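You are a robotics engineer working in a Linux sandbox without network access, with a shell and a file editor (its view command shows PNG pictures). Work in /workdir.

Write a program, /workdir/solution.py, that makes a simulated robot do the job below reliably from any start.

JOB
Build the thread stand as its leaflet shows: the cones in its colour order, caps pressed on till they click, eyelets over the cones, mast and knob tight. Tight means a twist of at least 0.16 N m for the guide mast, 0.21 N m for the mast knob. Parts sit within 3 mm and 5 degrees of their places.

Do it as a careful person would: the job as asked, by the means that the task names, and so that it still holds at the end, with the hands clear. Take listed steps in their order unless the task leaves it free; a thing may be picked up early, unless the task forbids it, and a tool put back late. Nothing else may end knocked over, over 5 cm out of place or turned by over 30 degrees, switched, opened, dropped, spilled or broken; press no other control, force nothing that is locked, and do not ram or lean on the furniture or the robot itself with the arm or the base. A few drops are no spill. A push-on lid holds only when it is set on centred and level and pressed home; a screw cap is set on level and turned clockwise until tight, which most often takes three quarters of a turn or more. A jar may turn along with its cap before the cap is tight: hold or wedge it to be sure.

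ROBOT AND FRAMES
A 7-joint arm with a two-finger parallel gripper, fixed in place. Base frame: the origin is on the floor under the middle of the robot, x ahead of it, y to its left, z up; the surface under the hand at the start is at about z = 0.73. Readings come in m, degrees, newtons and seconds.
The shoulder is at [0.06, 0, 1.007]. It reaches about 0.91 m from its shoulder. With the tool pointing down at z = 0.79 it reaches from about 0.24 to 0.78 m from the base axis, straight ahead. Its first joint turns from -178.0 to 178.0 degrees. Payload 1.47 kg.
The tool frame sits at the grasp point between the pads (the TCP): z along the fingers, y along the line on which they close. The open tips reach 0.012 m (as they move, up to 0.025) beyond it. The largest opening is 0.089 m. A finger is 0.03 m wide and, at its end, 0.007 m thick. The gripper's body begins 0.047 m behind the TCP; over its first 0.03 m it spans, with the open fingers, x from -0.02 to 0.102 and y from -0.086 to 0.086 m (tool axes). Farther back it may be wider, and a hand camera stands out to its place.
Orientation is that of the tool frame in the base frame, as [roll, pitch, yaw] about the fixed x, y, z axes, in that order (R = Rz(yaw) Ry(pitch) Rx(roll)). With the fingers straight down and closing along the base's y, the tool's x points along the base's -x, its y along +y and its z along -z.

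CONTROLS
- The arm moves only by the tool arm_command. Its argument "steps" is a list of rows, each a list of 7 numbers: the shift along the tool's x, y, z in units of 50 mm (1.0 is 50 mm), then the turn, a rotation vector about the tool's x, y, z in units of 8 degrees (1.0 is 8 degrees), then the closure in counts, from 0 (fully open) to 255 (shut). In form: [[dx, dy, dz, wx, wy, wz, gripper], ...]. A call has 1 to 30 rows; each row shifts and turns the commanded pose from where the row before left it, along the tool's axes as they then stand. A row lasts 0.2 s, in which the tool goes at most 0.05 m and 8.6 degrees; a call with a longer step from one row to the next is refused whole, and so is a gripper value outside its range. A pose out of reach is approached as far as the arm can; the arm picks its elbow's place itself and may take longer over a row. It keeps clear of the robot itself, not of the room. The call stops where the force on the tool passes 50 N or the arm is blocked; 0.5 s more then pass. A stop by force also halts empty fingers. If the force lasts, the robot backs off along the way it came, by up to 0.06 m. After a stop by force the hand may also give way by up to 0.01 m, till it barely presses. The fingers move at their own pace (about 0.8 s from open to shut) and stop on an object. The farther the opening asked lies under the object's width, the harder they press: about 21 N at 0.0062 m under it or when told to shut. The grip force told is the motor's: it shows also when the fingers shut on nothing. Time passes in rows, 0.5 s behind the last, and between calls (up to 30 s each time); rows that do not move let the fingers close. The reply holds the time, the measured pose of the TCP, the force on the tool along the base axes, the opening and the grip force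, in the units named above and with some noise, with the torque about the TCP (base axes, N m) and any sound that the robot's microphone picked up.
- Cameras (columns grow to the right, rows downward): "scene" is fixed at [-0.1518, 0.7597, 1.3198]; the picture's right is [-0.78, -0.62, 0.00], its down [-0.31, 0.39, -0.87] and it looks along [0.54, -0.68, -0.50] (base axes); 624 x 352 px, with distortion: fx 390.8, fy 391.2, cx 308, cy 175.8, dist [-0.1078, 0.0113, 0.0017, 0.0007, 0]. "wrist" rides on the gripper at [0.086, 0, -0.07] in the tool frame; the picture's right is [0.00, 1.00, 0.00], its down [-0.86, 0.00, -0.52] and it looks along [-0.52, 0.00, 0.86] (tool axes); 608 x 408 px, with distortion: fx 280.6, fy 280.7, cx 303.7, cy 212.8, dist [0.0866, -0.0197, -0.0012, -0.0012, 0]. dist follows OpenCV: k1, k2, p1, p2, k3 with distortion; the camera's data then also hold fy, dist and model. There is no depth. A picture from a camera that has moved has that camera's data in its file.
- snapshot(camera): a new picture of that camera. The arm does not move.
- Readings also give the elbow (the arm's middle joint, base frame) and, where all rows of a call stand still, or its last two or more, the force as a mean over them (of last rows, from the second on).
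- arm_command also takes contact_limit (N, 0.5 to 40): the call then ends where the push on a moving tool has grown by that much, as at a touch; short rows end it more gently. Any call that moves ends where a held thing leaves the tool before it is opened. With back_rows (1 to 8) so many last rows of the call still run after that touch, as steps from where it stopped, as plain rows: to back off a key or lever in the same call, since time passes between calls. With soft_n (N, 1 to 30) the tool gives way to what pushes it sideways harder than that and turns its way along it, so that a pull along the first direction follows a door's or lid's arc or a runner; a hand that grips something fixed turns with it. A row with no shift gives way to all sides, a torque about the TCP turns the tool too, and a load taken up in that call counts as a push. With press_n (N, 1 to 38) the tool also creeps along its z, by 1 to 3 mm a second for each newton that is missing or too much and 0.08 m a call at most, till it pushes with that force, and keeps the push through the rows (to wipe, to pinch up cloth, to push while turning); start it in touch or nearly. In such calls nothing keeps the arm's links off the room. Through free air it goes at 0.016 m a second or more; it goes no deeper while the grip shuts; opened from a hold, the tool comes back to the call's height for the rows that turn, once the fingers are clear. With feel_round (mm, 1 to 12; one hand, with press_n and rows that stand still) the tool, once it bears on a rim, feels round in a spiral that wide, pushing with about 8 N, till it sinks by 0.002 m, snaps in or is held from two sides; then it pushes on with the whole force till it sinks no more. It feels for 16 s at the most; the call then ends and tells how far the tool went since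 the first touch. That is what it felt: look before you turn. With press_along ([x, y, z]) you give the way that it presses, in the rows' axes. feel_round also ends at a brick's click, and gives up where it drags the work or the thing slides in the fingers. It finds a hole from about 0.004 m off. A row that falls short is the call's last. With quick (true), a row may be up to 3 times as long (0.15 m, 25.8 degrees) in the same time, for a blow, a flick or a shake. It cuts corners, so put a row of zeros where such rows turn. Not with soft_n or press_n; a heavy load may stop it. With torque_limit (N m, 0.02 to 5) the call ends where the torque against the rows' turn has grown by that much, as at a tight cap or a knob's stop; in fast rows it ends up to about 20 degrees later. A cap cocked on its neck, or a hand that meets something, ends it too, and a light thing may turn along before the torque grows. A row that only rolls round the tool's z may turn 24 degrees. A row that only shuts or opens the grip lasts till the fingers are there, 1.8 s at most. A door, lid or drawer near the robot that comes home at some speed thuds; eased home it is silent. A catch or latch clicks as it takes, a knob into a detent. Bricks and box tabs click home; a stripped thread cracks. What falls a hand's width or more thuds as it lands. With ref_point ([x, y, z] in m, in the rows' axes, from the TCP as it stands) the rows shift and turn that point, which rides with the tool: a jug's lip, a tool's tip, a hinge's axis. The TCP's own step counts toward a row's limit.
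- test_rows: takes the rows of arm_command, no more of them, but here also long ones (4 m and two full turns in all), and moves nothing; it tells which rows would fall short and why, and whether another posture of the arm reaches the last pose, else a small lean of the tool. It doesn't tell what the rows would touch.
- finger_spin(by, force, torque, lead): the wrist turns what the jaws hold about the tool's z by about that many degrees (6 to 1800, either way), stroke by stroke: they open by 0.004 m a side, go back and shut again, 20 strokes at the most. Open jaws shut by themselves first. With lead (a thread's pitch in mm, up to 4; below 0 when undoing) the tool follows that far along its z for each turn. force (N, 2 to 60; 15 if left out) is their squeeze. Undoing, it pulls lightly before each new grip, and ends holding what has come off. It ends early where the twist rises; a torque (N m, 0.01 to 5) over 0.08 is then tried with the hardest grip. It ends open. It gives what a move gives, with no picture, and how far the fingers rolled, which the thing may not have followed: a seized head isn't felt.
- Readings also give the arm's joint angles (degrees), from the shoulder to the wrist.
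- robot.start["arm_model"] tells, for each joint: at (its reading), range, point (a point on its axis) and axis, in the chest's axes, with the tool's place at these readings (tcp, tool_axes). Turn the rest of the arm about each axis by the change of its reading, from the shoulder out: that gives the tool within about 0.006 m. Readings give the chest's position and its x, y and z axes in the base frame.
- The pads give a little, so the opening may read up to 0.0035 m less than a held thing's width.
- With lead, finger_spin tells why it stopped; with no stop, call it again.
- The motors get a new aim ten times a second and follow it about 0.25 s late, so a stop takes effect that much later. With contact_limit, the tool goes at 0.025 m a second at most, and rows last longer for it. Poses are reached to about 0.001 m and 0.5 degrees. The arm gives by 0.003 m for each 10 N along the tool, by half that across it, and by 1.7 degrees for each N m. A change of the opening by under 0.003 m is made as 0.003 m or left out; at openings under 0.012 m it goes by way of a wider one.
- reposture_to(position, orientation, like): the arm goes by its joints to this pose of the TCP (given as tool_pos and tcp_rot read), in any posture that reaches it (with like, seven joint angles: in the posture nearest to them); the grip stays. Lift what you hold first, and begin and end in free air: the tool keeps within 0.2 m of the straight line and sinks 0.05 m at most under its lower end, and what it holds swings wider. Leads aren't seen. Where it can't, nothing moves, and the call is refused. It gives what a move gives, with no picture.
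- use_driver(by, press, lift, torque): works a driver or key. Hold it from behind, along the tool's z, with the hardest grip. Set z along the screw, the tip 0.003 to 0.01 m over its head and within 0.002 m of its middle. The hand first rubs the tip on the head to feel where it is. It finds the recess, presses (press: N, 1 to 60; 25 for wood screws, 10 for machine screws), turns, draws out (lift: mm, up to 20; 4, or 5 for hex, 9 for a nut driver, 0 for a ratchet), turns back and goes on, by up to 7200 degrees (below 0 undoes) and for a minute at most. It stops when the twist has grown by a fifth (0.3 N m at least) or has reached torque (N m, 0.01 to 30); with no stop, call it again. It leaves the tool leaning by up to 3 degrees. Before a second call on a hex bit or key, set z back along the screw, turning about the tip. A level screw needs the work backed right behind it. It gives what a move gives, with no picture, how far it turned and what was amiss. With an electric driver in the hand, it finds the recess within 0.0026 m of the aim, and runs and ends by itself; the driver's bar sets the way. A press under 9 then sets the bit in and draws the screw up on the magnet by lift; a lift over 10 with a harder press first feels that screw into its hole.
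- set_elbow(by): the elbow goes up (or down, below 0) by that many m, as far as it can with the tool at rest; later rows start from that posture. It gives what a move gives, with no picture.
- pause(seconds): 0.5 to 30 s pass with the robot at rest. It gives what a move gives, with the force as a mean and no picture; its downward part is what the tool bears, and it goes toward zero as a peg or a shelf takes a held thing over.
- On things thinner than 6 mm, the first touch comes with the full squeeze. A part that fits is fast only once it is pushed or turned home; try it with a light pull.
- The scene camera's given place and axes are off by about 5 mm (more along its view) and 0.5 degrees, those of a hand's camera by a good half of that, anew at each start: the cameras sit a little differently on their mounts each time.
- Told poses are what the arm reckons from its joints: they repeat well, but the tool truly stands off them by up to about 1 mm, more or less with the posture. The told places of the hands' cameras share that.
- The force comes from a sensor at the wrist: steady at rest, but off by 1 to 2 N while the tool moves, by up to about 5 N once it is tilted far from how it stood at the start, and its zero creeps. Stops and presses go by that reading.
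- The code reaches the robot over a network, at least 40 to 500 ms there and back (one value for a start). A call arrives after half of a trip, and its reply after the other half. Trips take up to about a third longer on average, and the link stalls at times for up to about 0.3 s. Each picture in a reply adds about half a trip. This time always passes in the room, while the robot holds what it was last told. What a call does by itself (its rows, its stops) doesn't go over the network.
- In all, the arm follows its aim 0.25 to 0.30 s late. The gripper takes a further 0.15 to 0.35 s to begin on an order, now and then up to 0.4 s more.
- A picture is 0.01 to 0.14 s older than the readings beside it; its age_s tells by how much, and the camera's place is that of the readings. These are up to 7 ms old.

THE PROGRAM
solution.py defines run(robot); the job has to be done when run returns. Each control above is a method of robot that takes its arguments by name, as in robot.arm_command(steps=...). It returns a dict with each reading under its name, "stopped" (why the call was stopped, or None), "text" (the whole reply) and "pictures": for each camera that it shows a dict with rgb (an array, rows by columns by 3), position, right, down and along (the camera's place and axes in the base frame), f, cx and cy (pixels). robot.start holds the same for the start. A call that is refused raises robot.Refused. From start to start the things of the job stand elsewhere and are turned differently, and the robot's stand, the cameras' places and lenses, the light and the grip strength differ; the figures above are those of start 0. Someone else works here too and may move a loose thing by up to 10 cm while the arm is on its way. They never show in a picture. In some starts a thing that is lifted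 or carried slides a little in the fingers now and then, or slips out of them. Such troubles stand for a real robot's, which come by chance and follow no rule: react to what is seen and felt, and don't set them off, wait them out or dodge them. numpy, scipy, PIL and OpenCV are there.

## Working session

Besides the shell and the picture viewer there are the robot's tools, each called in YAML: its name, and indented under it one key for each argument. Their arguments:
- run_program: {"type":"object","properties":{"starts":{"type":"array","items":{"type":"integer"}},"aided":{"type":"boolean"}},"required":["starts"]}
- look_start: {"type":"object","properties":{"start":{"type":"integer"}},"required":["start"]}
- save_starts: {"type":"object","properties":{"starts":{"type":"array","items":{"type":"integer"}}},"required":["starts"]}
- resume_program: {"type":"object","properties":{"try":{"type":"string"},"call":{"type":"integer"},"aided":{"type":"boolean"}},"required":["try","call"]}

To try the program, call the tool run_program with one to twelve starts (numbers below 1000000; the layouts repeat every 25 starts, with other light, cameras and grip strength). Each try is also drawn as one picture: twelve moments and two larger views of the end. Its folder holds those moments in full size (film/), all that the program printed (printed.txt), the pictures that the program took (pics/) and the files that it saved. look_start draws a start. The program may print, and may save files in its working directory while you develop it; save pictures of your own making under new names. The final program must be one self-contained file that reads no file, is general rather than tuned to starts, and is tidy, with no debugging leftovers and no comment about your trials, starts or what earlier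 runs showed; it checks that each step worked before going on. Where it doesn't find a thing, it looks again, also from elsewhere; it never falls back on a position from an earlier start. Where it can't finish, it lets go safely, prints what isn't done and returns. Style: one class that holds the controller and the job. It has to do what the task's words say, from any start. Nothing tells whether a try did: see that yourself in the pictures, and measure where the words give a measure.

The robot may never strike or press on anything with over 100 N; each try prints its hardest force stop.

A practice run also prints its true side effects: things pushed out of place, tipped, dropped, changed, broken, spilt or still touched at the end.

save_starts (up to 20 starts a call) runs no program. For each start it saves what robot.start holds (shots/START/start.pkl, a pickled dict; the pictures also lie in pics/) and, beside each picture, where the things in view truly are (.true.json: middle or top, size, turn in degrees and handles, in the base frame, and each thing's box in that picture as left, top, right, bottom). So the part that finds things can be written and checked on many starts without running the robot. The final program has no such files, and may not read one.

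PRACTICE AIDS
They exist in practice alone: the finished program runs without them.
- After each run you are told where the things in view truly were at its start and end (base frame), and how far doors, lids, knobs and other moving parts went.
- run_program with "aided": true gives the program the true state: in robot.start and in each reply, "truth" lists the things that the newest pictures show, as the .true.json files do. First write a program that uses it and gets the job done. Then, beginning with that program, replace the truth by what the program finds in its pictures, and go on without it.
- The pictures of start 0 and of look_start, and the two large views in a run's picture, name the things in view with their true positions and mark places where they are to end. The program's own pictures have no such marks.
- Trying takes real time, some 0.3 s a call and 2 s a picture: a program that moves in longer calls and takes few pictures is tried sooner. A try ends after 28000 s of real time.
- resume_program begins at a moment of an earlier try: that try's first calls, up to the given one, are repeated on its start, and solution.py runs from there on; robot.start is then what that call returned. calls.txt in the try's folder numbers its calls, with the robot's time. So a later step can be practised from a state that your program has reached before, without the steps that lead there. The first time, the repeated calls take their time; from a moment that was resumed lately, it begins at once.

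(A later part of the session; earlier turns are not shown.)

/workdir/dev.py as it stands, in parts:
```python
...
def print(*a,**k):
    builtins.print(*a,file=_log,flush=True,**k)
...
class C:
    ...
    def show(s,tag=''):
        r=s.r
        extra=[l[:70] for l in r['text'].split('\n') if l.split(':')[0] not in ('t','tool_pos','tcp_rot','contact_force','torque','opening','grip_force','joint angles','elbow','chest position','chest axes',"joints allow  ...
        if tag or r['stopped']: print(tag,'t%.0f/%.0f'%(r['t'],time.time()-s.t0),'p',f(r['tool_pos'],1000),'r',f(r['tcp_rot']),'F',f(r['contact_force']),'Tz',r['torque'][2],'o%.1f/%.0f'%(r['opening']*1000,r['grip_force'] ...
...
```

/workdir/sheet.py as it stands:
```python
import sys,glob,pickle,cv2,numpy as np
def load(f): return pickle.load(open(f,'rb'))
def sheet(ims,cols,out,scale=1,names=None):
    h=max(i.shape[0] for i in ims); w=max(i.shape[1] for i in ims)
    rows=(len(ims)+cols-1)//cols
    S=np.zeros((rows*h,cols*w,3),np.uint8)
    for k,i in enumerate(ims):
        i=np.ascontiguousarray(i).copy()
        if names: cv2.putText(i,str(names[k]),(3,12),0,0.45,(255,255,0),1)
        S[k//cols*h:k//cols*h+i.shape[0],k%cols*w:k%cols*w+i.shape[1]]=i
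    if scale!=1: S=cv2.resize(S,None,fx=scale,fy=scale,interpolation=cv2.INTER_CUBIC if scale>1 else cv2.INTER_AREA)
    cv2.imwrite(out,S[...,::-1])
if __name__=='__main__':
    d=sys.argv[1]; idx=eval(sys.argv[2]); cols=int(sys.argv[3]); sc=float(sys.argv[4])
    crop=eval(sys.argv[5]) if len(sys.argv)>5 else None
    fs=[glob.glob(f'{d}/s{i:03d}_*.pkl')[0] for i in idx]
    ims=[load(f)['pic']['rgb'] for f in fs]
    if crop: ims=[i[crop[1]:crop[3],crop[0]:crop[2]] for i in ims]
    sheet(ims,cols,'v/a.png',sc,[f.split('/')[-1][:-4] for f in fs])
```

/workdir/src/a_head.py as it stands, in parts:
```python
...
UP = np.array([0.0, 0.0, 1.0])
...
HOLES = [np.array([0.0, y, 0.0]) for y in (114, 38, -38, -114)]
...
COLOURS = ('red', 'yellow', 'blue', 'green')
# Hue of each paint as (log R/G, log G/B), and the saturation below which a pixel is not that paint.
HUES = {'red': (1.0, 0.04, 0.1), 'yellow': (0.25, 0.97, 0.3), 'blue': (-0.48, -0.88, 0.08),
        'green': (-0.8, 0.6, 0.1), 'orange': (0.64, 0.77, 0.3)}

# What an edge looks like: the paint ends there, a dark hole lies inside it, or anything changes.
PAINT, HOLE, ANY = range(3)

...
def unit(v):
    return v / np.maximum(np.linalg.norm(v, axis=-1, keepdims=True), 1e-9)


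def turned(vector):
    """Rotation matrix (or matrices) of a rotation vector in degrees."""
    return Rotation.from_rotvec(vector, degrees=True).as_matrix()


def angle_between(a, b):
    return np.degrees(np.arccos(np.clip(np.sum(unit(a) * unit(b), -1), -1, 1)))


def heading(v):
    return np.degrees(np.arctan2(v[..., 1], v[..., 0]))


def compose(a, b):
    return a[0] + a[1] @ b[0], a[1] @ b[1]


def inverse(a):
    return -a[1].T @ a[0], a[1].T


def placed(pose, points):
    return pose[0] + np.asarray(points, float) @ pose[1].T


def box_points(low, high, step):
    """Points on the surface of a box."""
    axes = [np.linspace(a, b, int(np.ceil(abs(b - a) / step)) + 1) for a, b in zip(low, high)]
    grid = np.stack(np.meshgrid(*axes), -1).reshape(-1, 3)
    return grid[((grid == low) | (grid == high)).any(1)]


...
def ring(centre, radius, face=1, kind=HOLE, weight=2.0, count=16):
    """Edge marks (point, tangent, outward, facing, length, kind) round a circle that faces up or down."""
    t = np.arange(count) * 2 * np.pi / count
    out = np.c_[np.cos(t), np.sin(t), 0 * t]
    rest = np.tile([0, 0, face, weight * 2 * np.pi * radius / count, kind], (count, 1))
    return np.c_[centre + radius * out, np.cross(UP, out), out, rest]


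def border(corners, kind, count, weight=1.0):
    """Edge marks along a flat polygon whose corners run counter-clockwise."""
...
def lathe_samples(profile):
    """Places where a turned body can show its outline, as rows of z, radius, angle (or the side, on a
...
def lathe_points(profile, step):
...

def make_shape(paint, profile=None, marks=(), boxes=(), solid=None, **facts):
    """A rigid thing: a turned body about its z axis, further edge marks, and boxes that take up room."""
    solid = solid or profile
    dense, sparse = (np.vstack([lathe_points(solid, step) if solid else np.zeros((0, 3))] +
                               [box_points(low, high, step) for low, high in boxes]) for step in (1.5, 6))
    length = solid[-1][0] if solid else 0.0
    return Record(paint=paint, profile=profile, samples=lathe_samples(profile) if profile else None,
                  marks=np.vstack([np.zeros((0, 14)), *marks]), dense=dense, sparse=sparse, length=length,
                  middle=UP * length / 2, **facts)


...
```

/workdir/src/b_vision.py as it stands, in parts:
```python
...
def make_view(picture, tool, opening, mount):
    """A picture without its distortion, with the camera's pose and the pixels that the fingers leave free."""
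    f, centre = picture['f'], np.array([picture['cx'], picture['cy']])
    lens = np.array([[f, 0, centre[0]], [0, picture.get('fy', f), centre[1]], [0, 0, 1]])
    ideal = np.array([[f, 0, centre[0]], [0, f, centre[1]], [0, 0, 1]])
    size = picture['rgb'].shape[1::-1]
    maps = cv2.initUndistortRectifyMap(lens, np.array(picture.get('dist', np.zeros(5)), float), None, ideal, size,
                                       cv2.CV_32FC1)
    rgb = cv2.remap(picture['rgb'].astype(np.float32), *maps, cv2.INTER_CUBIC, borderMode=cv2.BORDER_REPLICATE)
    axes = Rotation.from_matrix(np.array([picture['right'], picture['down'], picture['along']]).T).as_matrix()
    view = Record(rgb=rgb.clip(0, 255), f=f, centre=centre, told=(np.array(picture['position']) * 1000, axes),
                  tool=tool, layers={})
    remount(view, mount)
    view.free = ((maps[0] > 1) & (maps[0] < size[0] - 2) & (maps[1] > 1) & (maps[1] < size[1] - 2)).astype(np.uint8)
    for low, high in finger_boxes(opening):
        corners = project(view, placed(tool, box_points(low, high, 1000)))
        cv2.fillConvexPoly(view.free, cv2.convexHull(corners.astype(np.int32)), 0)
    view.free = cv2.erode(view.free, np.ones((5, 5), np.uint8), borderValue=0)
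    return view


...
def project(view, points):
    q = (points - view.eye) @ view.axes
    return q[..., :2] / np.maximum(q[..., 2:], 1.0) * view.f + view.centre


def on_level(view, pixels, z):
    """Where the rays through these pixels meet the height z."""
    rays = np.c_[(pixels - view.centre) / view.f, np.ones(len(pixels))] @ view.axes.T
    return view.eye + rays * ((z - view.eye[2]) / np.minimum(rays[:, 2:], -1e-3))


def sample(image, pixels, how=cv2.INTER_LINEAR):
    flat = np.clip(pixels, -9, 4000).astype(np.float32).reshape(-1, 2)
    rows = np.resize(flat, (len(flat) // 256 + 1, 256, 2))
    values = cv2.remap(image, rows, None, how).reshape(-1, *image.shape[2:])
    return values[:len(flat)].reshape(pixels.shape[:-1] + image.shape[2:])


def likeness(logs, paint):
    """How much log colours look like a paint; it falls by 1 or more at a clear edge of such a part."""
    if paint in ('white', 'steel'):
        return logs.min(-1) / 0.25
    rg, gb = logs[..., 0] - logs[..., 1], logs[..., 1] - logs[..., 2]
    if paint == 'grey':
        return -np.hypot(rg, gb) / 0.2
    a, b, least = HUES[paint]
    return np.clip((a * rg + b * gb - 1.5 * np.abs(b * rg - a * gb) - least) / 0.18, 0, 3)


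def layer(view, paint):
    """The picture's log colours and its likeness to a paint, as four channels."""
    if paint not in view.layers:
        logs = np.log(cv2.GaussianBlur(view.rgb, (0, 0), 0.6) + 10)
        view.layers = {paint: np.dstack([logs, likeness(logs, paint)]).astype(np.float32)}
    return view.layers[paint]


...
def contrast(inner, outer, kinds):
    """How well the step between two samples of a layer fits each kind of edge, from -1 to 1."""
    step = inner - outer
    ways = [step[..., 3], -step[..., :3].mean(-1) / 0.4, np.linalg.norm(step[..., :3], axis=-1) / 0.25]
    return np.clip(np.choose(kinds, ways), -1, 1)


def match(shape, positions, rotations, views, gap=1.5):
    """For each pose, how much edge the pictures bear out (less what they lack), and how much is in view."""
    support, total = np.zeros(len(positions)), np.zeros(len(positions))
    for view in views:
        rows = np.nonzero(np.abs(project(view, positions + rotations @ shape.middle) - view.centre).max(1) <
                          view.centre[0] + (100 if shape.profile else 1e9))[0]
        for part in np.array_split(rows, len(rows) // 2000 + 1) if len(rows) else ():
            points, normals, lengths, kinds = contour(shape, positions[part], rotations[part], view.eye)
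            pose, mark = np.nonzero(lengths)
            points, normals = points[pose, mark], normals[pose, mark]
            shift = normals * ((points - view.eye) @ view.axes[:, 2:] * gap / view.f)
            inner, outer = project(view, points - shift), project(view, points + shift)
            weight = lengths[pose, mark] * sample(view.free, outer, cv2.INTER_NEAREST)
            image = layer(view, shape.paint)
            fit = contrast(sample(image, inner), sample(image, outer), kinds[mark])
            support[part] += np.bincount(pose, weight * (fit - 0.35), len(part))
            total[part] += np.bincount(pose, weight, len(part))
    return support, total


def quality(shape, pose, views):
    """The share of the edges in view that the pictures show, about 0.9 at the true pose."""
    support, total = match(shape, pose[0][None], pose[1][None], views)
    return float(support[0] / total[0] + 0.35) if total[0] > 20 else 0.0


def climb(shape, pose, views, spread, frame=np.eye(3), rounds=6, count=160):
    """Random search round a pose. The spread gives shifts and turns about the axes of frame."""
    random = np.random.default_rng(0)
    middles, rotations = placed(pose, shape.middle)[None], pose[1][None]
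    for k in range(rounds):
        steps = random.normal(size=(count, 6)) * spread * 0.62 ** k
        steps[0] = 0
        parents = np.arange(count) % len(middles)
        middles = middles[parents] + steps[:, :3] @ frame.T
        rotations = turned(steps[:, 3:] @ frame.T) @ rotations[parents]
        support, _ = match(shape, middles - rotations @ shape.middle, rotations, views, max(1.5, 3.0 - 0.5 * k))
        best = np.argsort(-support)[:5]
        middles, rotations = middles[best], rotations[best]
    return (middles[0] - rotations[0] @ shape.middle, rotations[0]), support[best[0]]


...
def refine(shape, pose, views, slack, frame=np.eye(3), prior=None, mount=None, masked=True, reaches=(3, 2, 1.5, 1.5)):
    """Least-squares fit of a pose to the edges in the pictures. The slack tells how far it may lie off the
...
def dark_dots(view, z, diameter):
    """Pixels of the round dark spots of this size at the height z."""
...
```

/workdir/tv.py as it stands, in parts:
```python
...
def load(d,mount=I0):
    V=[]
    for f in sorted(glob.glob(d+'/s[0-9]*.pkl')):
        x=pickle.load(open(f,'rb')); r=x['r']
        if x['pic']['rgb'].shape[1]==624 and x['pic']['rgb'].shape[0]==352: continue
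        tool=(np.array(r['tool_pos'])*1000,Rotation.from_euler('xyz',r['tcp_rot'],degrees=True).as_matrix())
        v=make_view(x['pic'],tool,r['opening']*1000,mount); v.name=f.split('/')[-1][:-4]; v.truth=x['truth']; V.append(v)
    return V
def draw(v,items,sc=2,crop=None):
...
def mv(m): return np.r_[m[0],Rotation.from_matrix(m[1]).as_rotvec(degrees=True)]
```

```bash
cd /workdir && python3 - <<'E'
s=open('src/a_head.py').read()
a=s.index('def make_shape')
s=s[:a]+'''def make_shape(paint, profile=None, marks=(), boxes=(), solid=None):
    """A rigid thing: a turned body about its z axis, further edge marks, and boxes that take up room."""
    solid = solid or profile
    dense, sparse = (np.vstack([lathe_points(solid, step) if solid else np.zeros((0, 3))] +
                               [box_points(low, high, step) for low, high in boxes]) for step in (1.4, 6))
    length = solid[-1][0] if solid else 0.0
    return Record(paint=paint, profile=profile, samples=lathe_samples(profile) if profile else None,
                  marks=np.vstack([np.zeros((0, 14)), *marks]), dense=dense, sparse=sparse, length=length,
                  middle=UP * length / 2, radius=max(r for _, r in solid) if solid else 0.0)


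def rectangle(x0, x1, y, z=0.0):
    return [(x0, -y, z), (x1, -y, z), (x1, y, z), (x0, y, z)]


def cone_shape(colour):
    return make_shape(colour, [(6, 24), (9.5, 27.2), (92.5, 19.2), (96, 16.5)],
                      [ring(UP * 104, 6.7), ring(UP * 3, 20, -1, INLAY, 0.5)],
                      solid=[(0, 20), (9.5, 27.2), (92.5, 19.2), (96, 16.5), (96, 11), (104, 11)])


SHAPES = {
    'mast': make_shape('steel', [(0, 13), (14, 13), (21, 8), (144, 8), (144, 13), (173, 13), (173, 5.9), (190, 5.9),
                                 (190, 3.7), (206, 3.7)]),
    'pin': make_shape('steel', [(0, 6), (142, 6)]),
    'seat': make_shape('white', [(0, 28), (4, 28), (4, 17), (24, 13)], [ring(UP * 24, 6.5), ring(UP * 0, 6.5, -1)]),
    'cap': make_shape('orange', [(0, 13.9), (15.3, 13.9), (18, 11.3)], [ring(UP * 0, 6, -1)]),
    'knob': make_shape('red', [(6, 15), (19.5, 15), (22, 9.5)], [ring(UP * 3, 10, -1, INLAY, 1)],
                       solid=[(0, 10), (6, 10), (6, 15), (19.5, 15), (22, 9.5)]),
    'guide': make_shape('white', [(0, 14), (20, 14)],
                        [ring(UP * 20, 6.3), *(ring(hole + [-60, 0, 13], 5.75, 1, INLAY, 1, 12) for hole in HOLES),
                         border(rectangle(-69, -51, 128.3, 12.4), PAINT, 8, 0.2)],
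                        [((-69, -128, 0), (-51, 128, 13)), ((-51, -8, 0), (-12, 8, 13))]),
    **{colour: cone_shape(colour) for colour in COLOURS}}
BASE = make_shape('steel', marks=[ring(hole, 6.1, count=24) for hole in HOLES])
PLATE = make_shape('steel', marks=[border(rectangle(-38, 78, 152), ANY, 12)], boxes=[((-38, -152, -1), (78, 152, 0))])
MAT = make_shape('grey', marks=[border(rectangle(-149, 149, 420), PAINT, 24)], boxes=[((-149, -420, -1), (149, 420, 0))])

# The leaflet leans back from its lower edge. Its last picture shows the cones at these places.
LEAFLET_SLOPE = np.array([0.491, 0.0, 0.871])
LEAFLET = make_shape('white', marks=[border([(0, 212, 3), (0, -212, 3), (147, -212, 264), (147, 212, 264)], PAINT, 16)],
                     boxes=[((x, -214, 1.78 * x + 12), (x + 3, 214, 1.78 * x + 13)) for x in range(-2, 147, 3)] +
                     [((147, -214, 274), (220, 214, 275))])

# What the parts stand in at first.
STANDS = {'pin': box_points((-24, -24, 24), (24, 24, 25), 1.4), 'mast': box_points((-23, -23, 15), (23, 23, 16), 1.4),
          'guide': np.vstack([box_points((x0, y - w, -1), (x1, y + w, 0), 1.4)
                              for x0, x1, y, w in ((-19, 19, 0, 20), (-80, -40, 75, 5), (-80, -40, -75, 5))])}
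'''
s=s.replace("# What an edge looks like: the paint ends there, a dark hole lies inside it, or anything changes.\nPAINT, HOLE, ANY = range(3)","# What an edge looks like: the paint ends there, begins there, a dark hole lies inside it, or anything changes.\nPAINT, INLAY, HOLE, ANY = range(4)")
open('src/a_head.py','w').write(s)
s=open('src/b_vision.py').read()
s=s.replace("ways = [step[..., 3], -step","ways = [step[..., 3], -step[..., 3], -step")
s=s.replace("def match(shape, positions, rotations, views, gap=1.5):","def match(shape, positions, rotations, views, gap=0.0):")
s=s.replace("shift = normals * ((points - view.eye) @ view.axes[:, 2:] * gap / view.f)","shift = normals * np.maximum((points - view.eye) @ view.axes[:, 2:] * 1.5 / view.f, gap)")
s=s.replace("rotations, views, max(1.5, 3.0 - 0.5 * k))","rotations, views, 2.5 * 0.7 ** k)")
s+='''

def straight_lines(view, z):
    """The long straight edges in a picture, as pairs of points at the height z."""
    lines = cv2.createLineSegmentDetector().detect(view.rgb.mean(2).astype(np.uint8))[0]
    if lines is None:
        return np.zeros((0, 2, 3))
    lines = lines.reshape(-1, 2, 2)
    lines = lines[sample(view.free, lines.mean(1), cv2.INTER_NEAREST) > 0]
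    ends = on_level(view, lines.reshape(-1, 2), z).reshape(-1, 2, 3)
    return ends[np.abs(np.linalg.norm(ends[:, 1] - ends[:, 0], axis=1) - 110) < 80]


# ---------------------------------------------------------------- height maps

MAP_CELL = 2.0
MAP_CORNER = np.array([-400.0, -1000.0])
MAP_SIZE = (760, 1000)


def cells(points):
    index = np.rint((points[..., :2] - MAP_CORNER) / MAP_CELL).astype(int)
    return index[..., 0].clip(0, MAP_SIZE[0] - 1), index[..., 1].clip(0, MAP_SIZE[1] - 1)


def raised(heights, *clouds):
    """A copy of a height map with these points added."""
    heights = heights.copy()
    for points in clouds:
        np.maximum.at(heights, cells(points), points[:, 2].astype(np.float32))
    return heights


def widened(heights, reach):
    size = 2 * int(round(reach / MAP_CELL)) + 1
    return cv2.dilate(heights, cv2.getStructuringElement(cv2.MORPH_ELLIPSE, (size, size)))


def facing(axes):
    """Rotations that take z to each of these axes by the shortest way."""
    across = np.cross(UP, axes) + [1e-9, 0, 0]
    return turned(across / np.linalg.norm(across, axis=-1, keepdims=True) * angle_between(UP, axes)[..., None])


def level_axes(angles):
    return np.c_[np.cos(np.radians(angles)), np.sin(np.radians(angles)), 0 * np.asarray(angles)]


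def lay_down(shape, spots, axes, ground):
    """Poses of a long part that lies over these spots along these level axes, leaning as the ground has it."""
    along = np.linspace(-0.5, 0.5, 13) * shape.length
    z, r = np.array(shape.profile).T
    under = ground[cells(spots[:, None] + along[:, None] * axes[:, None])] + np.interp(along + shape.length / 2, z, r)
    slopes = np.tan(np.radians(np.arange(-24, 25, 3)))
    heights = (under[:, None] - slopes[:, None] * along).max(2) + 1e-3 * np.abs(slopes)
    axes = unit(axes + slopes[heights.argmin(1)][:, None] * UP)
    return np.c_[spots[:, :2], heights.min(1)] - axes * shape.length / 2, facing(axes)


def guesses(kind, views, spots, floor, ground, allowed):
    """Poses in which a part of this kind could be resting on these spots, by what the pictures show."""
    shape = SHAPES[kind]
    spots = np.c_[spots[:, :2], floor[cells(spots)]]

    def painted(lift):
        votes = 0
        for view in views:
            tone = layer(view, shape.paint)[..., 3]
            if shape.paint == 'white':
                tone = cv2.morphologyEx(tone, cv2.MORPH_TOPHAT, np.ones((81, 81), np.uint8)) * 0.7
            mask = cv2.dilate(((tone > 0.6) * view.free).astype(np.uint8), np.ones((5, 5), np.uint8))
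            votes = votes + sample(mask, project(view, spots + UP * lift), cv2.INTER_NEAREST).astype(int)
        return spots[votes >= min(2, len(views))]

    def every(points, rotations):
        return np.repeat(points, len(rotations), 0), np.tile(rotations, (len(points), 1, 1))

    if kind == 'guide':
        found = []
        for view in views:
            for z in np.unique(floor[cells(spots)])[:, None] + [0, 12, 24]:
                pixels = dark_dots(view, z[0] + 20, 12.6)
                found += [on_level(view, pixels, level + 20) - UP * 20 for level in z]
        hubs = np.vstack(found)
        hubs = hubs[allowed(hubs) & (np.abs(hubs[:, 2] - floor[cells(hubs)] - 6) < 8)]
        return [every(hubs, turned(np.arange(0, 360, 4)[:, None] * UP))]
    if shape.paint == 'steel':
        ends = np.vstack([straight_lines(view, np.median(spots[:, 2]) + 12) for view in views])
        ends = ends[allowed(ends.mean(1))]
        along = unit(ends[:, 1] - ends[:, 0])
        steps = np.stack(np.meshgrid(np.arange(-60, 61, 10), np.arange(-12, 13, 4)), -1).reshape(-1, 2)
        middles = ends.mean(1)[:, None] + steps @ np.stack([along, np.cross(UP, along)], 1)
        middles, along = middles.reshape(-1, 3), np.repeat(along, len(steps), 0)
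        return [every(spots, np.eye(3)[None])] + [lay_down(shape, middles, along * way, ground)
                                                  for way in ((1, -1) if kind == 'mast' else (1,))]
    upright = painted(shape.length / 2)
    lying = painted(shape.radius)[::3 if kind in COLOURS + ('seat',) else 1]
    axes = level_axes(np.arange(0, 360, 15 if kind in COLOURS else 30))
    if kind in COLOURS:
        sideways = lay_down(shape, np.repeat(lying, len(axes), 0), np.tile(axes, (len(lying), 1)), ground)
    else:
        middles, rotations = every(lying + UP * shape.radius * (0.65 if kind == 'seat' else 1),
                                   facing(unit(axes - UP * 0.7 * (kind == 'seat'))))
        sideways = middles - rotations @ shape.middle, rotations
    return [every(upright, np.eye(3)[None]), every(upright + UP * shape.length, facing(-UP[None])), sideways]


def separation(shape, a, b):
    """How far apart two poses put a part; a pin is the same either way round."""
    ends = [placed(pose, [UP * 0, UP * shape.length]) for pose in (a, b)]
    return min(np.linalg.norm(ends[0] - other, axis=1).max() for other in (ends[1], ends[1][::-1]))


def overlap(shape, pose, other_shape, other_pose):
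    """Whether the cores of two parts would run into each other."""
    cores = [placed(p, np.linspace(0.2, 0.8, 13)[:, None] * UP * s.length) for s, p in ((shape, pose), (other_shape, other_pose))]
    return np.linalg.norm(cores[0][:, None] - cores[1], axis=-1).min() < 0.6 * (shape.radius + other_shape.radius)


def search(kind, views, families, wanted, taken):
    """The best matches among the guessed poses, refined, that leave room for the parts taken and each other."""
    shape, found = SHAPES[kind], []
    for positions, rotations in families:
        support, _ = match(shape, positions, rotations, views, 2.5)
        tried = []
        for k in np.argsort(-support)[:1500]:
            pose = positions[k], rotations[k]
            if support[k] <= 0 or len(tried) >= 3 * wanted + 4:
                break
            if any(np.linalg.norm(placed(pose, shape.middle) - middle) < 10 + shape.length / 5 and
                   np.sum(pose[1] * rotation) > 2.4 for middle, rotation in tried):
                continue
            if not any(overlap(shape, pose, *other) for other in taken):
                tried.append((placed(pose, shape.middle), pose[1]))
                swing = min(20.0, 300 / shape.length) if kind != 'guide' else 3.0
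                found.append(climb(shape, pose, views, [3, 3, 3, swing, swing, swing]))
    poses = []
    for pose, _ in sorted(found, key=lambda item: -item[1]):
        if len(poses) < wanted and not any(overlap(shape, pose, *other) for other in taken + [(shape, p) for p in poses]):
            pose = refine(shape, pose, views, [3, 3, 3, 5, 5, 5])
            if quality(shape, pose, views) > 0.5:
                poses.append(pose)
    return poses
'''
open('src/b_vision.py','w').write(s)
E
cat > t7.py <<'E'
from tv import *
M=pickle.load(open('mounts.pk','rb'))
ims=[]
for s in eval(sys.argv[1]):
    V=load(f'runs/009_start{s}',M[s][0])[:6]; b=M[s][1]; b=(b[0],turned(UP*heading(b[1][:,0])))
    t=time.time()
    mat,sc=climb(MAT,(placed(b,[-57,0,-26]),b[1]),V,[20,20,0,0,0,1]); mat=refine(MAT,mat,V,[3,3,.5,.01,.01,1])
    g=np.stack(np.meshgrid(np.arange(80,220,8),np.arange(-160,160,10),np.arange(-24,25,3)),-1).reshape(-1,3)
    P=placed(b,np.c_[g[:,:2],-35+0*g[:,0]]); R=turned(g[:,2:]*UP)@b[1]
    sup,tot=match(LEAFLET,P,R,V,5); k=sup.argmax(); lf,sc=climb(LEAFLET,(P[k],R[k]),V,[5,5,0,0,0,2])
    print(s,'mat',mv(compose(inverse(b),mat))[[0,1,2,5]],'%.2f'%quality(MAT,mat,V),'leaf',mv(compose(inverse(b),lf))[[0,1,5]],'%.2f'%quality(LEAFLET,lf,V),'%.1fs'%(time.time()-t))
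    floor=raised(np.full(MAP_SIZE,b[0][2]-35,np.float32),placed(mat,MAT.dense),placed(b,PLATE.dense)); ground=raised(floor,placed(lf,LEAFLET.dense))
    def allowed(P):
        q=placed(inverse(b),P); return (np.abs(q[:,0]+30)<215)&(np.abs(q[:,1])<520)&(ground[cells(P)]<b[0][2]+8)
    spots=placed(b,np.stack(np.meshgrid(np.arange(-240,180,4.),np.arange(-520,520,4.),0),-1).reshape(-1,3)); spots=spots[allowed(spots)]
    taken=[]
    for kind,n in [(c,1) for c in COLOURS]+[('cap',4),('knob',1),('guide',1),('seat',4),('mast',1),('pin',4)]:
        t=time.time(); sh=SHAPES[kind]; F=guesses(kind,V,spots,floor,ground,allowed); t1=time.time()-t
        ps=search(kind,V,F,n,taken); taken+=[(sh,p) for p in ps]
        out=[]
        for p in ps:
            T=[x for x in V[0].truth if kind in x['name'].split()]; mid=placed(p,sh.middle if kind!='guide' else [-27.5,0,10])
            x=min(T,key=lambda x:np.linalg.norm(np.array(x['centre'])*1000-mid)) if T else None
            e=mid-np.array(x['centre'])*1000 if x else mid*1000
            out.append('%s tilt %.0f/%s q%.2f'%(e.round(0) if np.abs(e).max()<30 else placed(inverse(b),mid).round(0),angle_between(UP,p[1][:,2]),x['tilt'] if np.abs(e).max()<30 else '?',quality(sh,p,V)))
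        print('  ',kind,[len(f[0]) for f in F],'%.1f/%.1fs'%(t1,time.time()-t),' | '.join(out))
    ims+=[draw(V[i],taken+[(MAT,mat),(LEAFLET,lf)],1) for i in (2,3,4)]
sheet(ims,3,'v/a.png')
E
python3 t7.py "(18,20,8)"
```

```text
18 mat [-36.7    0.64 -25.87  -0.02] 0.54 leaf [179.48  92.84  -9.52] 1.00 1.5s
   red [304, 304, 2568] 0.0/0.6s [ 0.  1. -3.] tilt 0/0 q0.80
   yellow [195, 195, 1680] 0.0/0.6s [ 1.  1. -2.] tilt 0/0 q0.64
   blue [138, 138, 1176] 0.0/0.2s 
   green [595, 595, 3504] 0.0/1.2s [-1.  1. -3.] tilt 0/0 q0.75
   cap [271, 271, 3180] 0.0/2.0s [ 0.  1. -2.] tilt 176/180 q0.88 | [-122.  355.  -17.] tilt 24/? q0.92 | [-0.  1. -3.] tilt 5/0 q0.81 | [ 1.  1. -3.] tilt 42/0 q0.94
   knob [312, 312, 3756] 0.0/0.9s [ -35. -362.  -15.] tilt 17/? q1.00
   guide [1504980] 11.0/409.6s [ 0.  1. -3.] tilt 0/0 q0.96
   seat [21140, 21140, 84300] 0.1/19.7s [ 0.  1. -1.] tilt 0/0 q1.00 | [ 0.  0. -1.] tilt 0/0 q1.00 | [ 0.  0. -2.] tilt 11/11 q0.93 | [ 1.  0. -2.] tilt 0/0 q0.95
   mast [27225, 25571, 25571] 0.2/24.1s [167. -19.  -6.] tilt 90/? q0.80
   pin [27225, 25571] 0.2/6.1s [167.  16. -23.] tilt 86/? q0.90 | [-162.   -0.  -12.] tilt 97/? q0.77 | [-165.   54.  -18.] tilt 93/? q0.68 | [ 88.  34. -11.] tilt 89/? q0.71Traceback (most recent call last):
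  File "/workdir/t7.py", line 27, in <module>
    ims+=[draw(V[i],taken+[(MAT,mat),(LEAFLET,lf)],1) for i in (2,3,4)]
          ~~~~^^^^^^^^^^^^^^^^^^^^^^^^^^^^^^^^^^^^^^^
  File "/workdir/tv.py", line 20, in draw
    if l>0 and np.abs(u).max()<2000: cv2.circle(im,tuple(np.round((u+0.5)*sc-0.5).astype(int).tolist()),1 if sc>1 else 0,[(0,255,0),(255,0,255),(0,255,255)][k],-1)
                                                                                                                         ~~~~~~~~~~~~~~~~~~~~~~~~~~~~~~~~~~~^^^
IndexError: list index out of range
```

```bash
cd /workdir && sed -i 's/\[(0,255,0),(255,0,255),(0,255,255)\]/[(0,255,0),(255,255,0),(255,0,255),(0,255,255)]/' tv.py && cat > t8.py <<'E'
from tv import *
M=pickle.load(open('mounts.pk','rb'))
ims=[]
for s in (18,20,12):
    V=load(f'runs/009_start{s}',M[s][0])[:6]
    v=V[4]; sl=np.s_[90:330,130:400]
    ims.append(v.rgb[sl].astype(np.uint8))
    for p in ('blue','green','yellow','orange','red'):
        t=layer(v,p)[...,3][sl]; ims.append(cv2.applyColorMap((t*85).astype(np.uint8),cv2.COLORMAP_JET)[...,::-1])
sheet(ims,6,'v/a.png')
E
python3 t8.py
```

```text
(no output)
```

View /workdir/v/a.png

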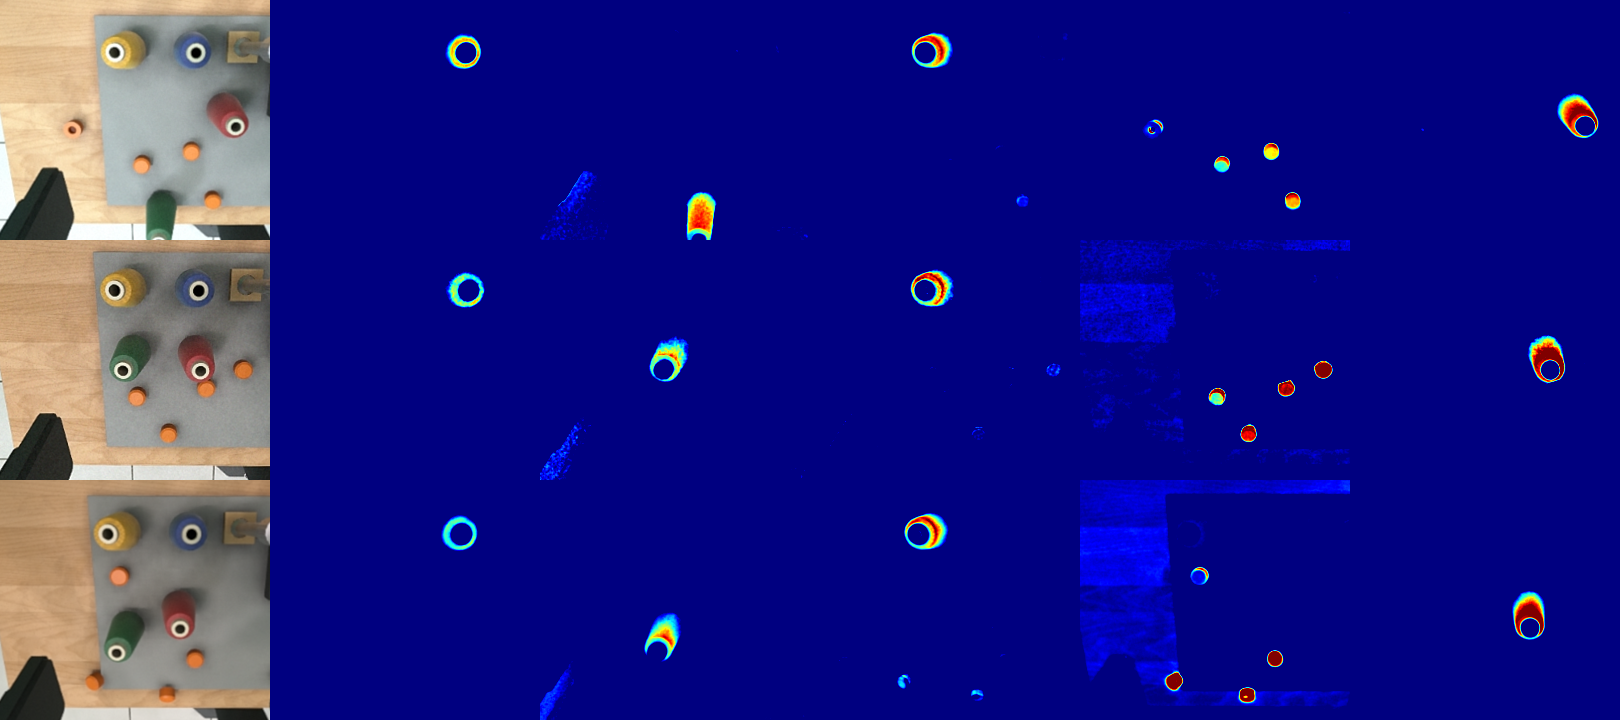

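```bash
cd /workdir && python3 - <<'E'
s=open('src/a_head.py').read()
s=s.replace("""HUES = {'red': (1.0, 0.04, 0.1), 'yellow': (0.25, 0.97, 0.3), 'blue': (-0.48, -0.88, 0.08),
        'green': (-0.8, 0.6, 0.1), 'orange': (0.64, 0.77, 0.3)}""","""HUES = {'red': (1.0, 0.02, 0.08), 'yellow': (0.27, 0.96, 0.28), 'blue': (-0.42, -0.91, 0.05),
        'green': (-0.82, 0.57, 0.06), 'orange': (0.73, 0.68, 0.27)}""")
s=s.replace("def make_shape(paint, profile=None, marks=(), boxes=(), solid=None):","def make_shape(paint, profile=None, marks=(), boxes=(), solid=None, fuzz=0.0):")
s=s.replace("radius=max(r for _, r in solid) if solid else 0.0)","radius=max(r for _, r in solid) if solid else 0.0, fuzz=fuzz)")
s=s.replace("(96, 11), (104, 11)])","(96, 11), (104, 11)], fuzz=3.0)")
s=s.replace("[ring(UP * 0, 6, -1)]),\n    'knob'","\n                      [ring(UP * 0, 6, -1), ring(UP * 0, 13.9, -1, ANY, 0.4), ring(UP * 15.3, 13.9, 1, ANY, 0.4)]),\n    'knob'")
s=s.replace("[ring(UP * 3, 10, -1, INLAY, 1)],","\n                       [ring(UP * 3, 10, -1, INLAY, 1), ring(UP * 19.5, 15, 1, ANY, 0.4)],")
s=s.replace("MAT = make_shape('grey', marks=[border(rectangle(-149, 149, 420), PAINT, 24)], boxes=[((-149, -420, -1), (149, 420, 0))])","MAT_EDGE = make_shape('grey', marks=[border(rectangle(-1, 0, 125), PAINT, 40)[40:80]])")
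s=s.replace(", \n",",\n")
open('src/a_head.py','w').write(s)
s=open('src/b_vision.py').read()
s=s.replace("""    axes = Rotation.from_matrix(np.array([picture['right']""","""    logs = np.log(rgb[::4, ::4].reshape(-1, 3).clip(0) + 10)
    tints = logs - logs.mean(1, keepdims=True)
    greys = tints[(np.abs(tints).max(1) < 0.11) & (logs.mean(1) > 4.3)]
    if len(greys) > 300:
        rgb = (rgb + 10) * np.exp(-np.median(greys, 0)) - 10
    axes = Rotation.from_matrix(np.array([picture['right']""")
s=s.replace("- least) / 0.18, 0, 3)","- least) / 0.13, 0, 5)")
s=s.replace("* 1.5 / view.f, gap)","* 1.5 / view.f, max(gap, shape.fuzz))")
a=s.index('def guesses')
s=s[:a]+'''def resting_axes(kind, step):
    """The directions of the axis of a part that lies on its side on level ground."""
    slope = {'seat': -0.72, **dict.fromkeys(COLOURS, -0.096)}.get(kind, 0.0)
    return unit(level_axes(np.arange(0, 360, step)) + UP * slope)


def every(middles, rotations, shape):
    """Each of these rotations with the part's middle at each of these places."""
    middles, rotations = np.repeat(middles, len(rotations), 0), np.tile(rotations, (len(middles), 1, 1))
    return middles - rotations @ shape.middle, rotations


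def depth_below_middle(shape, rotation):
    return -float(((shape.sparse - shape.middle) @ rotation[2]).min())


def guesses(kind, views, spots, ground):
    """Families of poses in which a part could be resting on these spots, by what the pictures show."""
    shape = SHAPES[kind]
    masks = []
    for view in views:
        tone = layer(view, shape.paint)[..., 3]
        if shape.paint == 'white':
            pixels = project(view, spots)
            shown = sample(tone, pixels)[sample(view.free, pixels, cv2.INTER_NEAREST) > 0]
            tone = tone - (np.median(shown) if len(shown) else 0.0)
        mask = ((tone > 0.6) * view.free).astype(np.uint8)
        if kind == 'guide':
            mask[:] = 0
            for pixel in dark_dots(view, np.median(spots[:, 2]) + 32, 12.6):
                cv2.circle(mask, np.rint(pixel).astype(int).tolist(), 3, 1, -1)
        masks.append(cv2.dilate(mask, np.ones((3, 3), np.uint8)))

    def shown(points):
        votes = sum(sample(mask, project(view, points), cv2.INTER_NEAREST).astype(int) for mask, view in zip(masks, views))
        return points[votes >= (2 if len(views) > 2 else 1)]

    if shape.paint == 'steel':
        return [every(spots + shape.middle, np.eye(3)[None], shape)]
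    if kind == 'guide':
        tops = np.vstack([shown(spots + UP * lift) for lift in (20, 32)])
        return [every(tops - shape.middle, turned(np.arange(0, 360, 4)[:, None] * UP), shape)]
    standing = shown(spots + shape.middle)
    sides = facing(resting_axes(kind, 15 if kind in COLOURS else 30))
    lying = shown(spots + UP * depth_below_middle(shape, sides[0]))[::3 if shape.radius > 20 else 1]
    sideways = every(lying, sides, shape)
    if kind in COLOURS:
        sideways = lay_down(shape, np.repeat(lying, len(sides), 0), unit(sideways[1][:, :, 2] * [1, 1, 0]), ground)
    return [every(standing, np.eye(3)[None], shape), every(standing, facing(-UP[None]), shape), sideways]


def fallen_rods(kind, views, level, ground, allowed):
    """Poses of a steel part that lies along one of the straight edges in the pictures."""
    ends = np.vstack([straight_lines(view, level) for view in views])
    ends = ends[allowed(ends.mean(1))]
    along = unit(ends[:, 1] - ends[:, 0])
    steps = np.stack(np.meshgrid(np.arange(-60, 61, 12), np.arange(-12, 13, 4)), -1).reshape(-1, 2)
    middles = (ends.mean(1)[:, None] + steps @ np.stack([along, np.cross(UP, along)], 1)).reshape(-1, 3)
    return [lay_down(SHAPES[kind], middles, np.repeat(along, len(steps), 0) * way, ground)
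            for way in ((1, -1) if kind == 'mast' else (1,))]


def separation(shape, a, b):
    """How far apart two poses put the ends of a part, taken either way round."""
    ends = [placed(pose, [UP * 0, UP * shape.length]) for pose in (a, b)]
    return min(np.linalg.norm(ends[0] - other, axis=1).max() for other in (ends[1], ends[1][::-1]))


def overlap(shape, pose, other_shape, other_pose):
    """Whether the cores of two parts would run into each other."""
    cores = [placed(p, np.linspace(0.2, 0.8, 13)[:, None] * UP * s.length) for s, p in ((shape, pose), (other_shape, other_pose))]
    return np.linalg.norm(cores[0][:, None] - cores[1], axis=-1).min() < 0.6 * (shape.radius + other_shape.radius)


def search(shape, views, families, wanted, taken, earlier=()):
    """The best matches among the guessed poses that leave room for the parts taken and for each other.
    What the earlier pictures show as well belongs to the surroundings."""
    found = []
    for positions, rotations in families:
        support, total = match(shape, positions, rotations, views, 2.5)
        order = np.argsort(-support)[:3000]
        if earlier:
            before, seen = match(shape, positions[order], rotations[order], earlier, 2.5)
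            support[order] -= (before / (seen + 20) + 0.1).clip(0) * total[order] * 1.2
            order = order[np.argsort(-support[order])]
        tried = []
        for k in order[support[order] > 0][:600]:
            pose = positions[k], rotations[k]
            if len(tried) >= 2 * wanted + 3:
                break
            if any(np.linalg.norm(placed(pose, shape.middle) - middle) < 10 + shape.radius / 2 and
                   np.sum(pose[1] * rotation) > 2.4 for middle, rotation in tried):
                continue
            if not any(overlap(shape, pose, *other) for other in taken):
                tried.append((placed(pose, shape.middle), pose[1]))
                swing = min(15.0, 300 / np.ptp(shape.sparse, axis=0).max())
                lean = swing * (0.5 if abs(pose[1][2, 2]) < 0.9 or shape.length < 30 else 0.0)
                pose, merit = climb(shape, pose, views, [3, 3, 1.5, lean, lean, swing], rounds=5, count=100)
                grade = quality(shape, pose, views)
                if grade > 0.5 and (not earlier or quality(shape, pose, earlier) < grade - 0.2):
                    found.append((merit * grade, pose))
    poses = []
    for _, pose in sorted(found, key=lambda item: -item[0]):
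        if len(poses) < wanted and not any(overlap(shape, pose, shape, other) for other in poses):
            poses.append(pose)
    return poses
'''
open('src/b_vision.py','w').write(s)
s=open('t7.py').read()
s=s.replace("    mat,sc=climb(MAT,(placed(b,[-57,0,-26]),b[1]),V,[20,20,0,0,0,1]); mat=refine(MAT,mat,V,[3,3,.5,.01,.01,1])\n","""    ext=[]
    for a in (0,90,180,270):
        Ra=b[1]@turned(UP*a); d=np.arange(100,520.); sup,tot=match(MAT_EDGE,placed(b,[-55,0,-26])+d[:,None]*Ra[:,0],np.tile(Ra,(len(d),1,1)),V); sup=np.convolve(sup,[1,2,3,2,1],'same'); ext.append(d[sup.argmax()])
    ext=[ext[0]-55,ext[1],-55-ext[2],-ext[3]]; matpts=placed(b,box_points((ext[2],ext[3],-26),(ext[0],ext[1],-26),1.4))
""")
s=s.replace("mv(compose(inverse(b),mat))[[0,1,2,5]],'%.2f'%quality(MAT,mat,V)","np.array(ext)").replace("placed(mat,MAT.dense)","matpts").replace("(MAT,mat),","")
s=s.replace("spots=spots[allowed(spots)]","spots=spots[allowed(spots)]; spots[:,2]=floor[cells(spots)]").replace("guesses(kind,V,spots,floor,ground,allowed)","guesses(kind,V,spots,ground)").replace("search(kind,V","search(sh,V")
open('t7.py','w').write(s)
E
timeout 500 python3 t7.py "(18,20,8,12)"
```

```text
18 mat [ 113.  421. -207. -421.] leaf [179.9   93.16  -9.63] 1.00 1.8s
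   red [283, 283, 2352] 0.0/1.2s [-1.  2. -1.] tilt 0/0 q0.98
   yellow [157, 157, 1512] 0.0/0.5s [-0.  2. -2.] tilt 0/0 q0.76
   blue [120, 120, 1008] 0.0/0.2s 
   green [544, 544, 2616] 0.0/1.3s [-0.  2. -4.] tilt 0/0 q0.85
   cap [281, 281, 3204] 0.0/2.0s [-3.  1. -5.] tilt 170/180 q0.94 | [-122.  356.  -17.] tilt 4/? q1.00 | [ 0.  1. -3.] tilt 2/0 q0.99 | [ 1.  1. -2.] tilt 7/0 q1.00
   knob [293, 293, 3468] 0.0/0.9s [ -38. -363.  -14.] tilt 20/? q1.00
   guide [8910] 0.2/3.2s [ 0.  1. -3.] tilt 1/0 q0.96
   seat [7005, 7005, 27516] 0.0/6.8s [-0.  1. -1.] tilt 3/0 q1.00 | [-0. -1. -3.] tilt 6/0 q1.00 | [ 2.  0. -4.] tilt 6/11 q0.93 | [ 1.  2. -3.] tilt 1/0 q0.97
   mast [27227] 0.1/6.4s [ 69. 200.  78.] tilt 0/? q0.86
   pin [27227] 0.0/1.9s [ 1. -0. -2.] tilt 0/0 q0.87 | [-0.  0. -8.] tilt 0/0 q0.84 | [ 0.  1. -4.] tilt 0/0 q0.82 | [ 1.  0. -0.] tilt 0/0 q0.81
20 mat [ 113.  421. -207. -421.] leaf [149.26 -31.8   -2.86] 0.99 1.7s
   red [292, 292, 2352] 0.0/0.9s [-0.  0.  3.] tilt 0/0 q0.98
   yellow [178, 178, 2016] 0.0/0.7s [-2.  3.  1.] tilt 0/0 q0.82
   blue [137, 137, 1104] 0.0/0.2s 
   green [483, 483, 2160] 0.0/0.6s [-2.  2. -1.] tilt 0/0 q0.81
   cap [664, 664, 7608] 0.0/2.8s [-108.  362.  -16.] tilt 9/? q1.00 | [2. 2. 1.] tilt 7/0 q1.00 | [-1.  1. -0.] tilt 1/0 q1.00 | [ 0. -0.  2.] tilt 7/0 q0.96
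   knob [293, 293, 3528] 0.0/0.8s [ -75. -452.  -18.] tilt 93/? q0.74
   guide [13590] 0.2/4.8s [-1.  1. -1.] tilt 1/0 q0.97
   seat [7691, 7691, 30684] 0.0/7.2s [0. 1. 2.] tilt 2/0 q1.00 | [-0. -0.  2.] tilt 3/0 q1.00 | [-1.  1.  5.] tilt 5/0 q0.98 | [ 2. -0. -3.] tilt 6/15 q0.72
   mast [26927] 0.1/6.7s [ 69. 200.  79.] tilt 0/? q0.87
   pin [26927] 0.0/2.0s [1. 0. 0.] tilt 0/0 q0.90 | [-0.  0. -0.] tilt 0/0 q0.88 | [-1.  1. -3.] tilt 0/0 q0.86 | [ 1. -1. -2.] tilt 0/0 q0.85
8 mat [ 113.  420. -207. -421.] leaf [166.01 101.11   2.29] 0.98 1.8s
   red [378, 378, 3288] 0.0/1.3s [ 1. -1.  2.] tilt 0/0 q0.93
   yellow [156, 156, 1440] 0.0/0.5s [-0.  2.  0.] tilt 0/0 q0.74
   blue [116, 116, 936] 0.0/0.2s 
   green [454, 454, 2136] 0.0/0.7s [-1.  0.  0.] tilt 0/0 q0.88
   cap [298, 298, 3408] 0.0/1.8s [-136.  332.  -15.] tilt 8/? q1.00 | [-1.  1. -0.] tilt 10/0 q0.99 | [ 0. -1.  2.] tilt 3/0 q1.00 | [ 1. -1.  1.] tilt 101/90 q0.75
   knob [401, 401, 4896] 0.0/1.2s [-143. -417.  -17.] tilt 18/? q1.00
   guide [5130] 0.2/2.4s [ 1. -0.  1.] tilt 1/0 q0.98
   seat [5864, 5864, 23232] 0.0/6.7s [ 0. -1.  1.] tilt 0/0 q1.00 | [ 0. -1.  2.] tilt 6/0 q1.00 | [ 2. -2. -2.] tilt 5/10 q0.91
   mast [27185] 0.1/7.3s [ 68. 200.  78.] tilt 0/? q0.83
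   pin [27185] 0.0/2.0s [ 1. -1. -3.] tilt 0/0 q0.89 | [ 0. -1. -2.] tilt 0/0 q0.84 | [-0. -1.  1.] tilt 0/0 q0.83 | [ 0. -1.  3.] tilt 0/0 q0.81
12 mat [ 113.  420. -207. -421.] leaf [147.58 -15.78  -0.91] 0.99 1.7s
   red [300, 300, 2808] 0.0/0.9s [-1. -1.  1.] tilt 0/0 q0.95
   yellow [154, 154, 1848] 0.0/0.6s [-1.  1.  0.] tilt 0/0 q0.78
   blue [132, 132, 984] 0.0/0.2s 
   green [480, 480, 2112] 0.0/0.6s [-2. -0.  1.] tilt 0/0 q0.68
   cap [509, 509, 5952] 0.0/2.3s [-1. -0.  1.] tilt 5/0 q1.00 | [-1. -1.  1.] tilt 2/0 q1.00 | [-5.  0. -2.] tilt 6/25 q0.99 | [-212.  305.  -16.] tilt 11/? q0.98
   knob [359, 359, 4224] 0.0/1.0s [ -55. -437.  -25.] tilt 9/? q1.00
   guide [10980] 0.2/4.0s [-2.  0.  0.] tilt 0/0 q0.97
   seat [6822, 6822, 27252] 0.0/7.6s [-0. -1.  1.] tilt 4/0 q1.00 | [-1. -0.  1.] tilt 3/0 q1.00 | [ 0. -2.  1.] tilt 2/0 q1.00 | [-0. -0. -0.] tilt 5/12 q0.91
   mast [26858] 0.1/6.8s [ 68. 200.  78.] tilt 0/? q0.87
   pin [26858] 0.0/2.0s [-1. -0.  2.] tilt 0/0 q0.86 | [-1. -0. -0.] tilt 0/0 q0.83 | [ 0. -1. -5.] tilt 0/0 q0.81 | [-100.    1.   46.] tilt 0/? q0.71
```

```bash
cd /workdir && cat > t8.py <<'E'
from tv import *
M=pickle.load(open('mounts.pk','rb'))
ims=[]
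for s,name,kind,j in ((18,'blue thread cone','blue',[0]),(8,'cone seat','seat',range(4)),(12,'spool pin','pin',range(4))):
    V=load(f'runs/009_start{s}',M[s][0])[:6]; sh=SHAPES[kind]
    T=[t for t in V[0].truth if t['name']==name]
    worst=None
    for k in j:
        p=(np.array(T[k]['centre'])*1000-sh.middle,np.eye(3))
        r=[match(sh,p[0][None],p[1][None],[v]) for v in V]; print(s,k,T[k]['tilt'],' '.join('%.2f/%d'%(a[0]/(b[0]+1e-6)+.35,b[0]) for a,b in r), 'coarse',match(sh,p[0][None],p[1][None],V,2.5))
        q=quality(sh,p,V)
        if worst is None or q<worst[0]: worst=q,p
    ims+=[draw(v,[(sh,worst[1])],2,(placed(worst[1],sh.middle),150)) for v in V]
sheet(ims,6,'v/a.png')
E
python3 t8.py
```

```text
18 0 0 0.35/0 0.35/0 0.35/0 0.39/301 0.84/247 0.77/294 coarse (array([258.03]), array([843.53]))
8 0 10 0.46/56 0.59/105 0.93/256 0.82/238 0.35/0 0.35/0 coarse (array([306.04]), array([657.08]))
8 1 15 0.04/202 0.38/165 0.74/251 -0.49/46 0.35/0 0.35/0 coarse (array([13.96]), array([666.65]))
8 2 0 0.89/228 0.90/244 1.00/253 0.98/240 0.35/0 0.35/0 coarse (array([577.16]), array([967.99]))
8 3 0 0.94/229 0.90/242 1.00/239 0.95/75 0.35/0 0.35/0 coarse (array([469.73]), array([787.75]))
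12 0 0 0.83/168 0.78/162 0.87/114 0.87/173 0.35/0 0.35/0 coarse (array([314.89]), array([618.8]))
12 1 0 0.78/177 0.75/168 0.95/80 0.84/194 0.35/0 0.35/0 coarse (array([298.12]), array([622.17]))
12 2 0 0.81/206 0.62/166 0.92/46 0.68/188 0.35/0 0.35/0 coarse (array([245.29]), array([607.]))
12 3 0 0.92/257 0.70/174 0.95/67 0.63/133 0.35/0 0.35/0 coarse (array([297.2]), array([633.29]))
```

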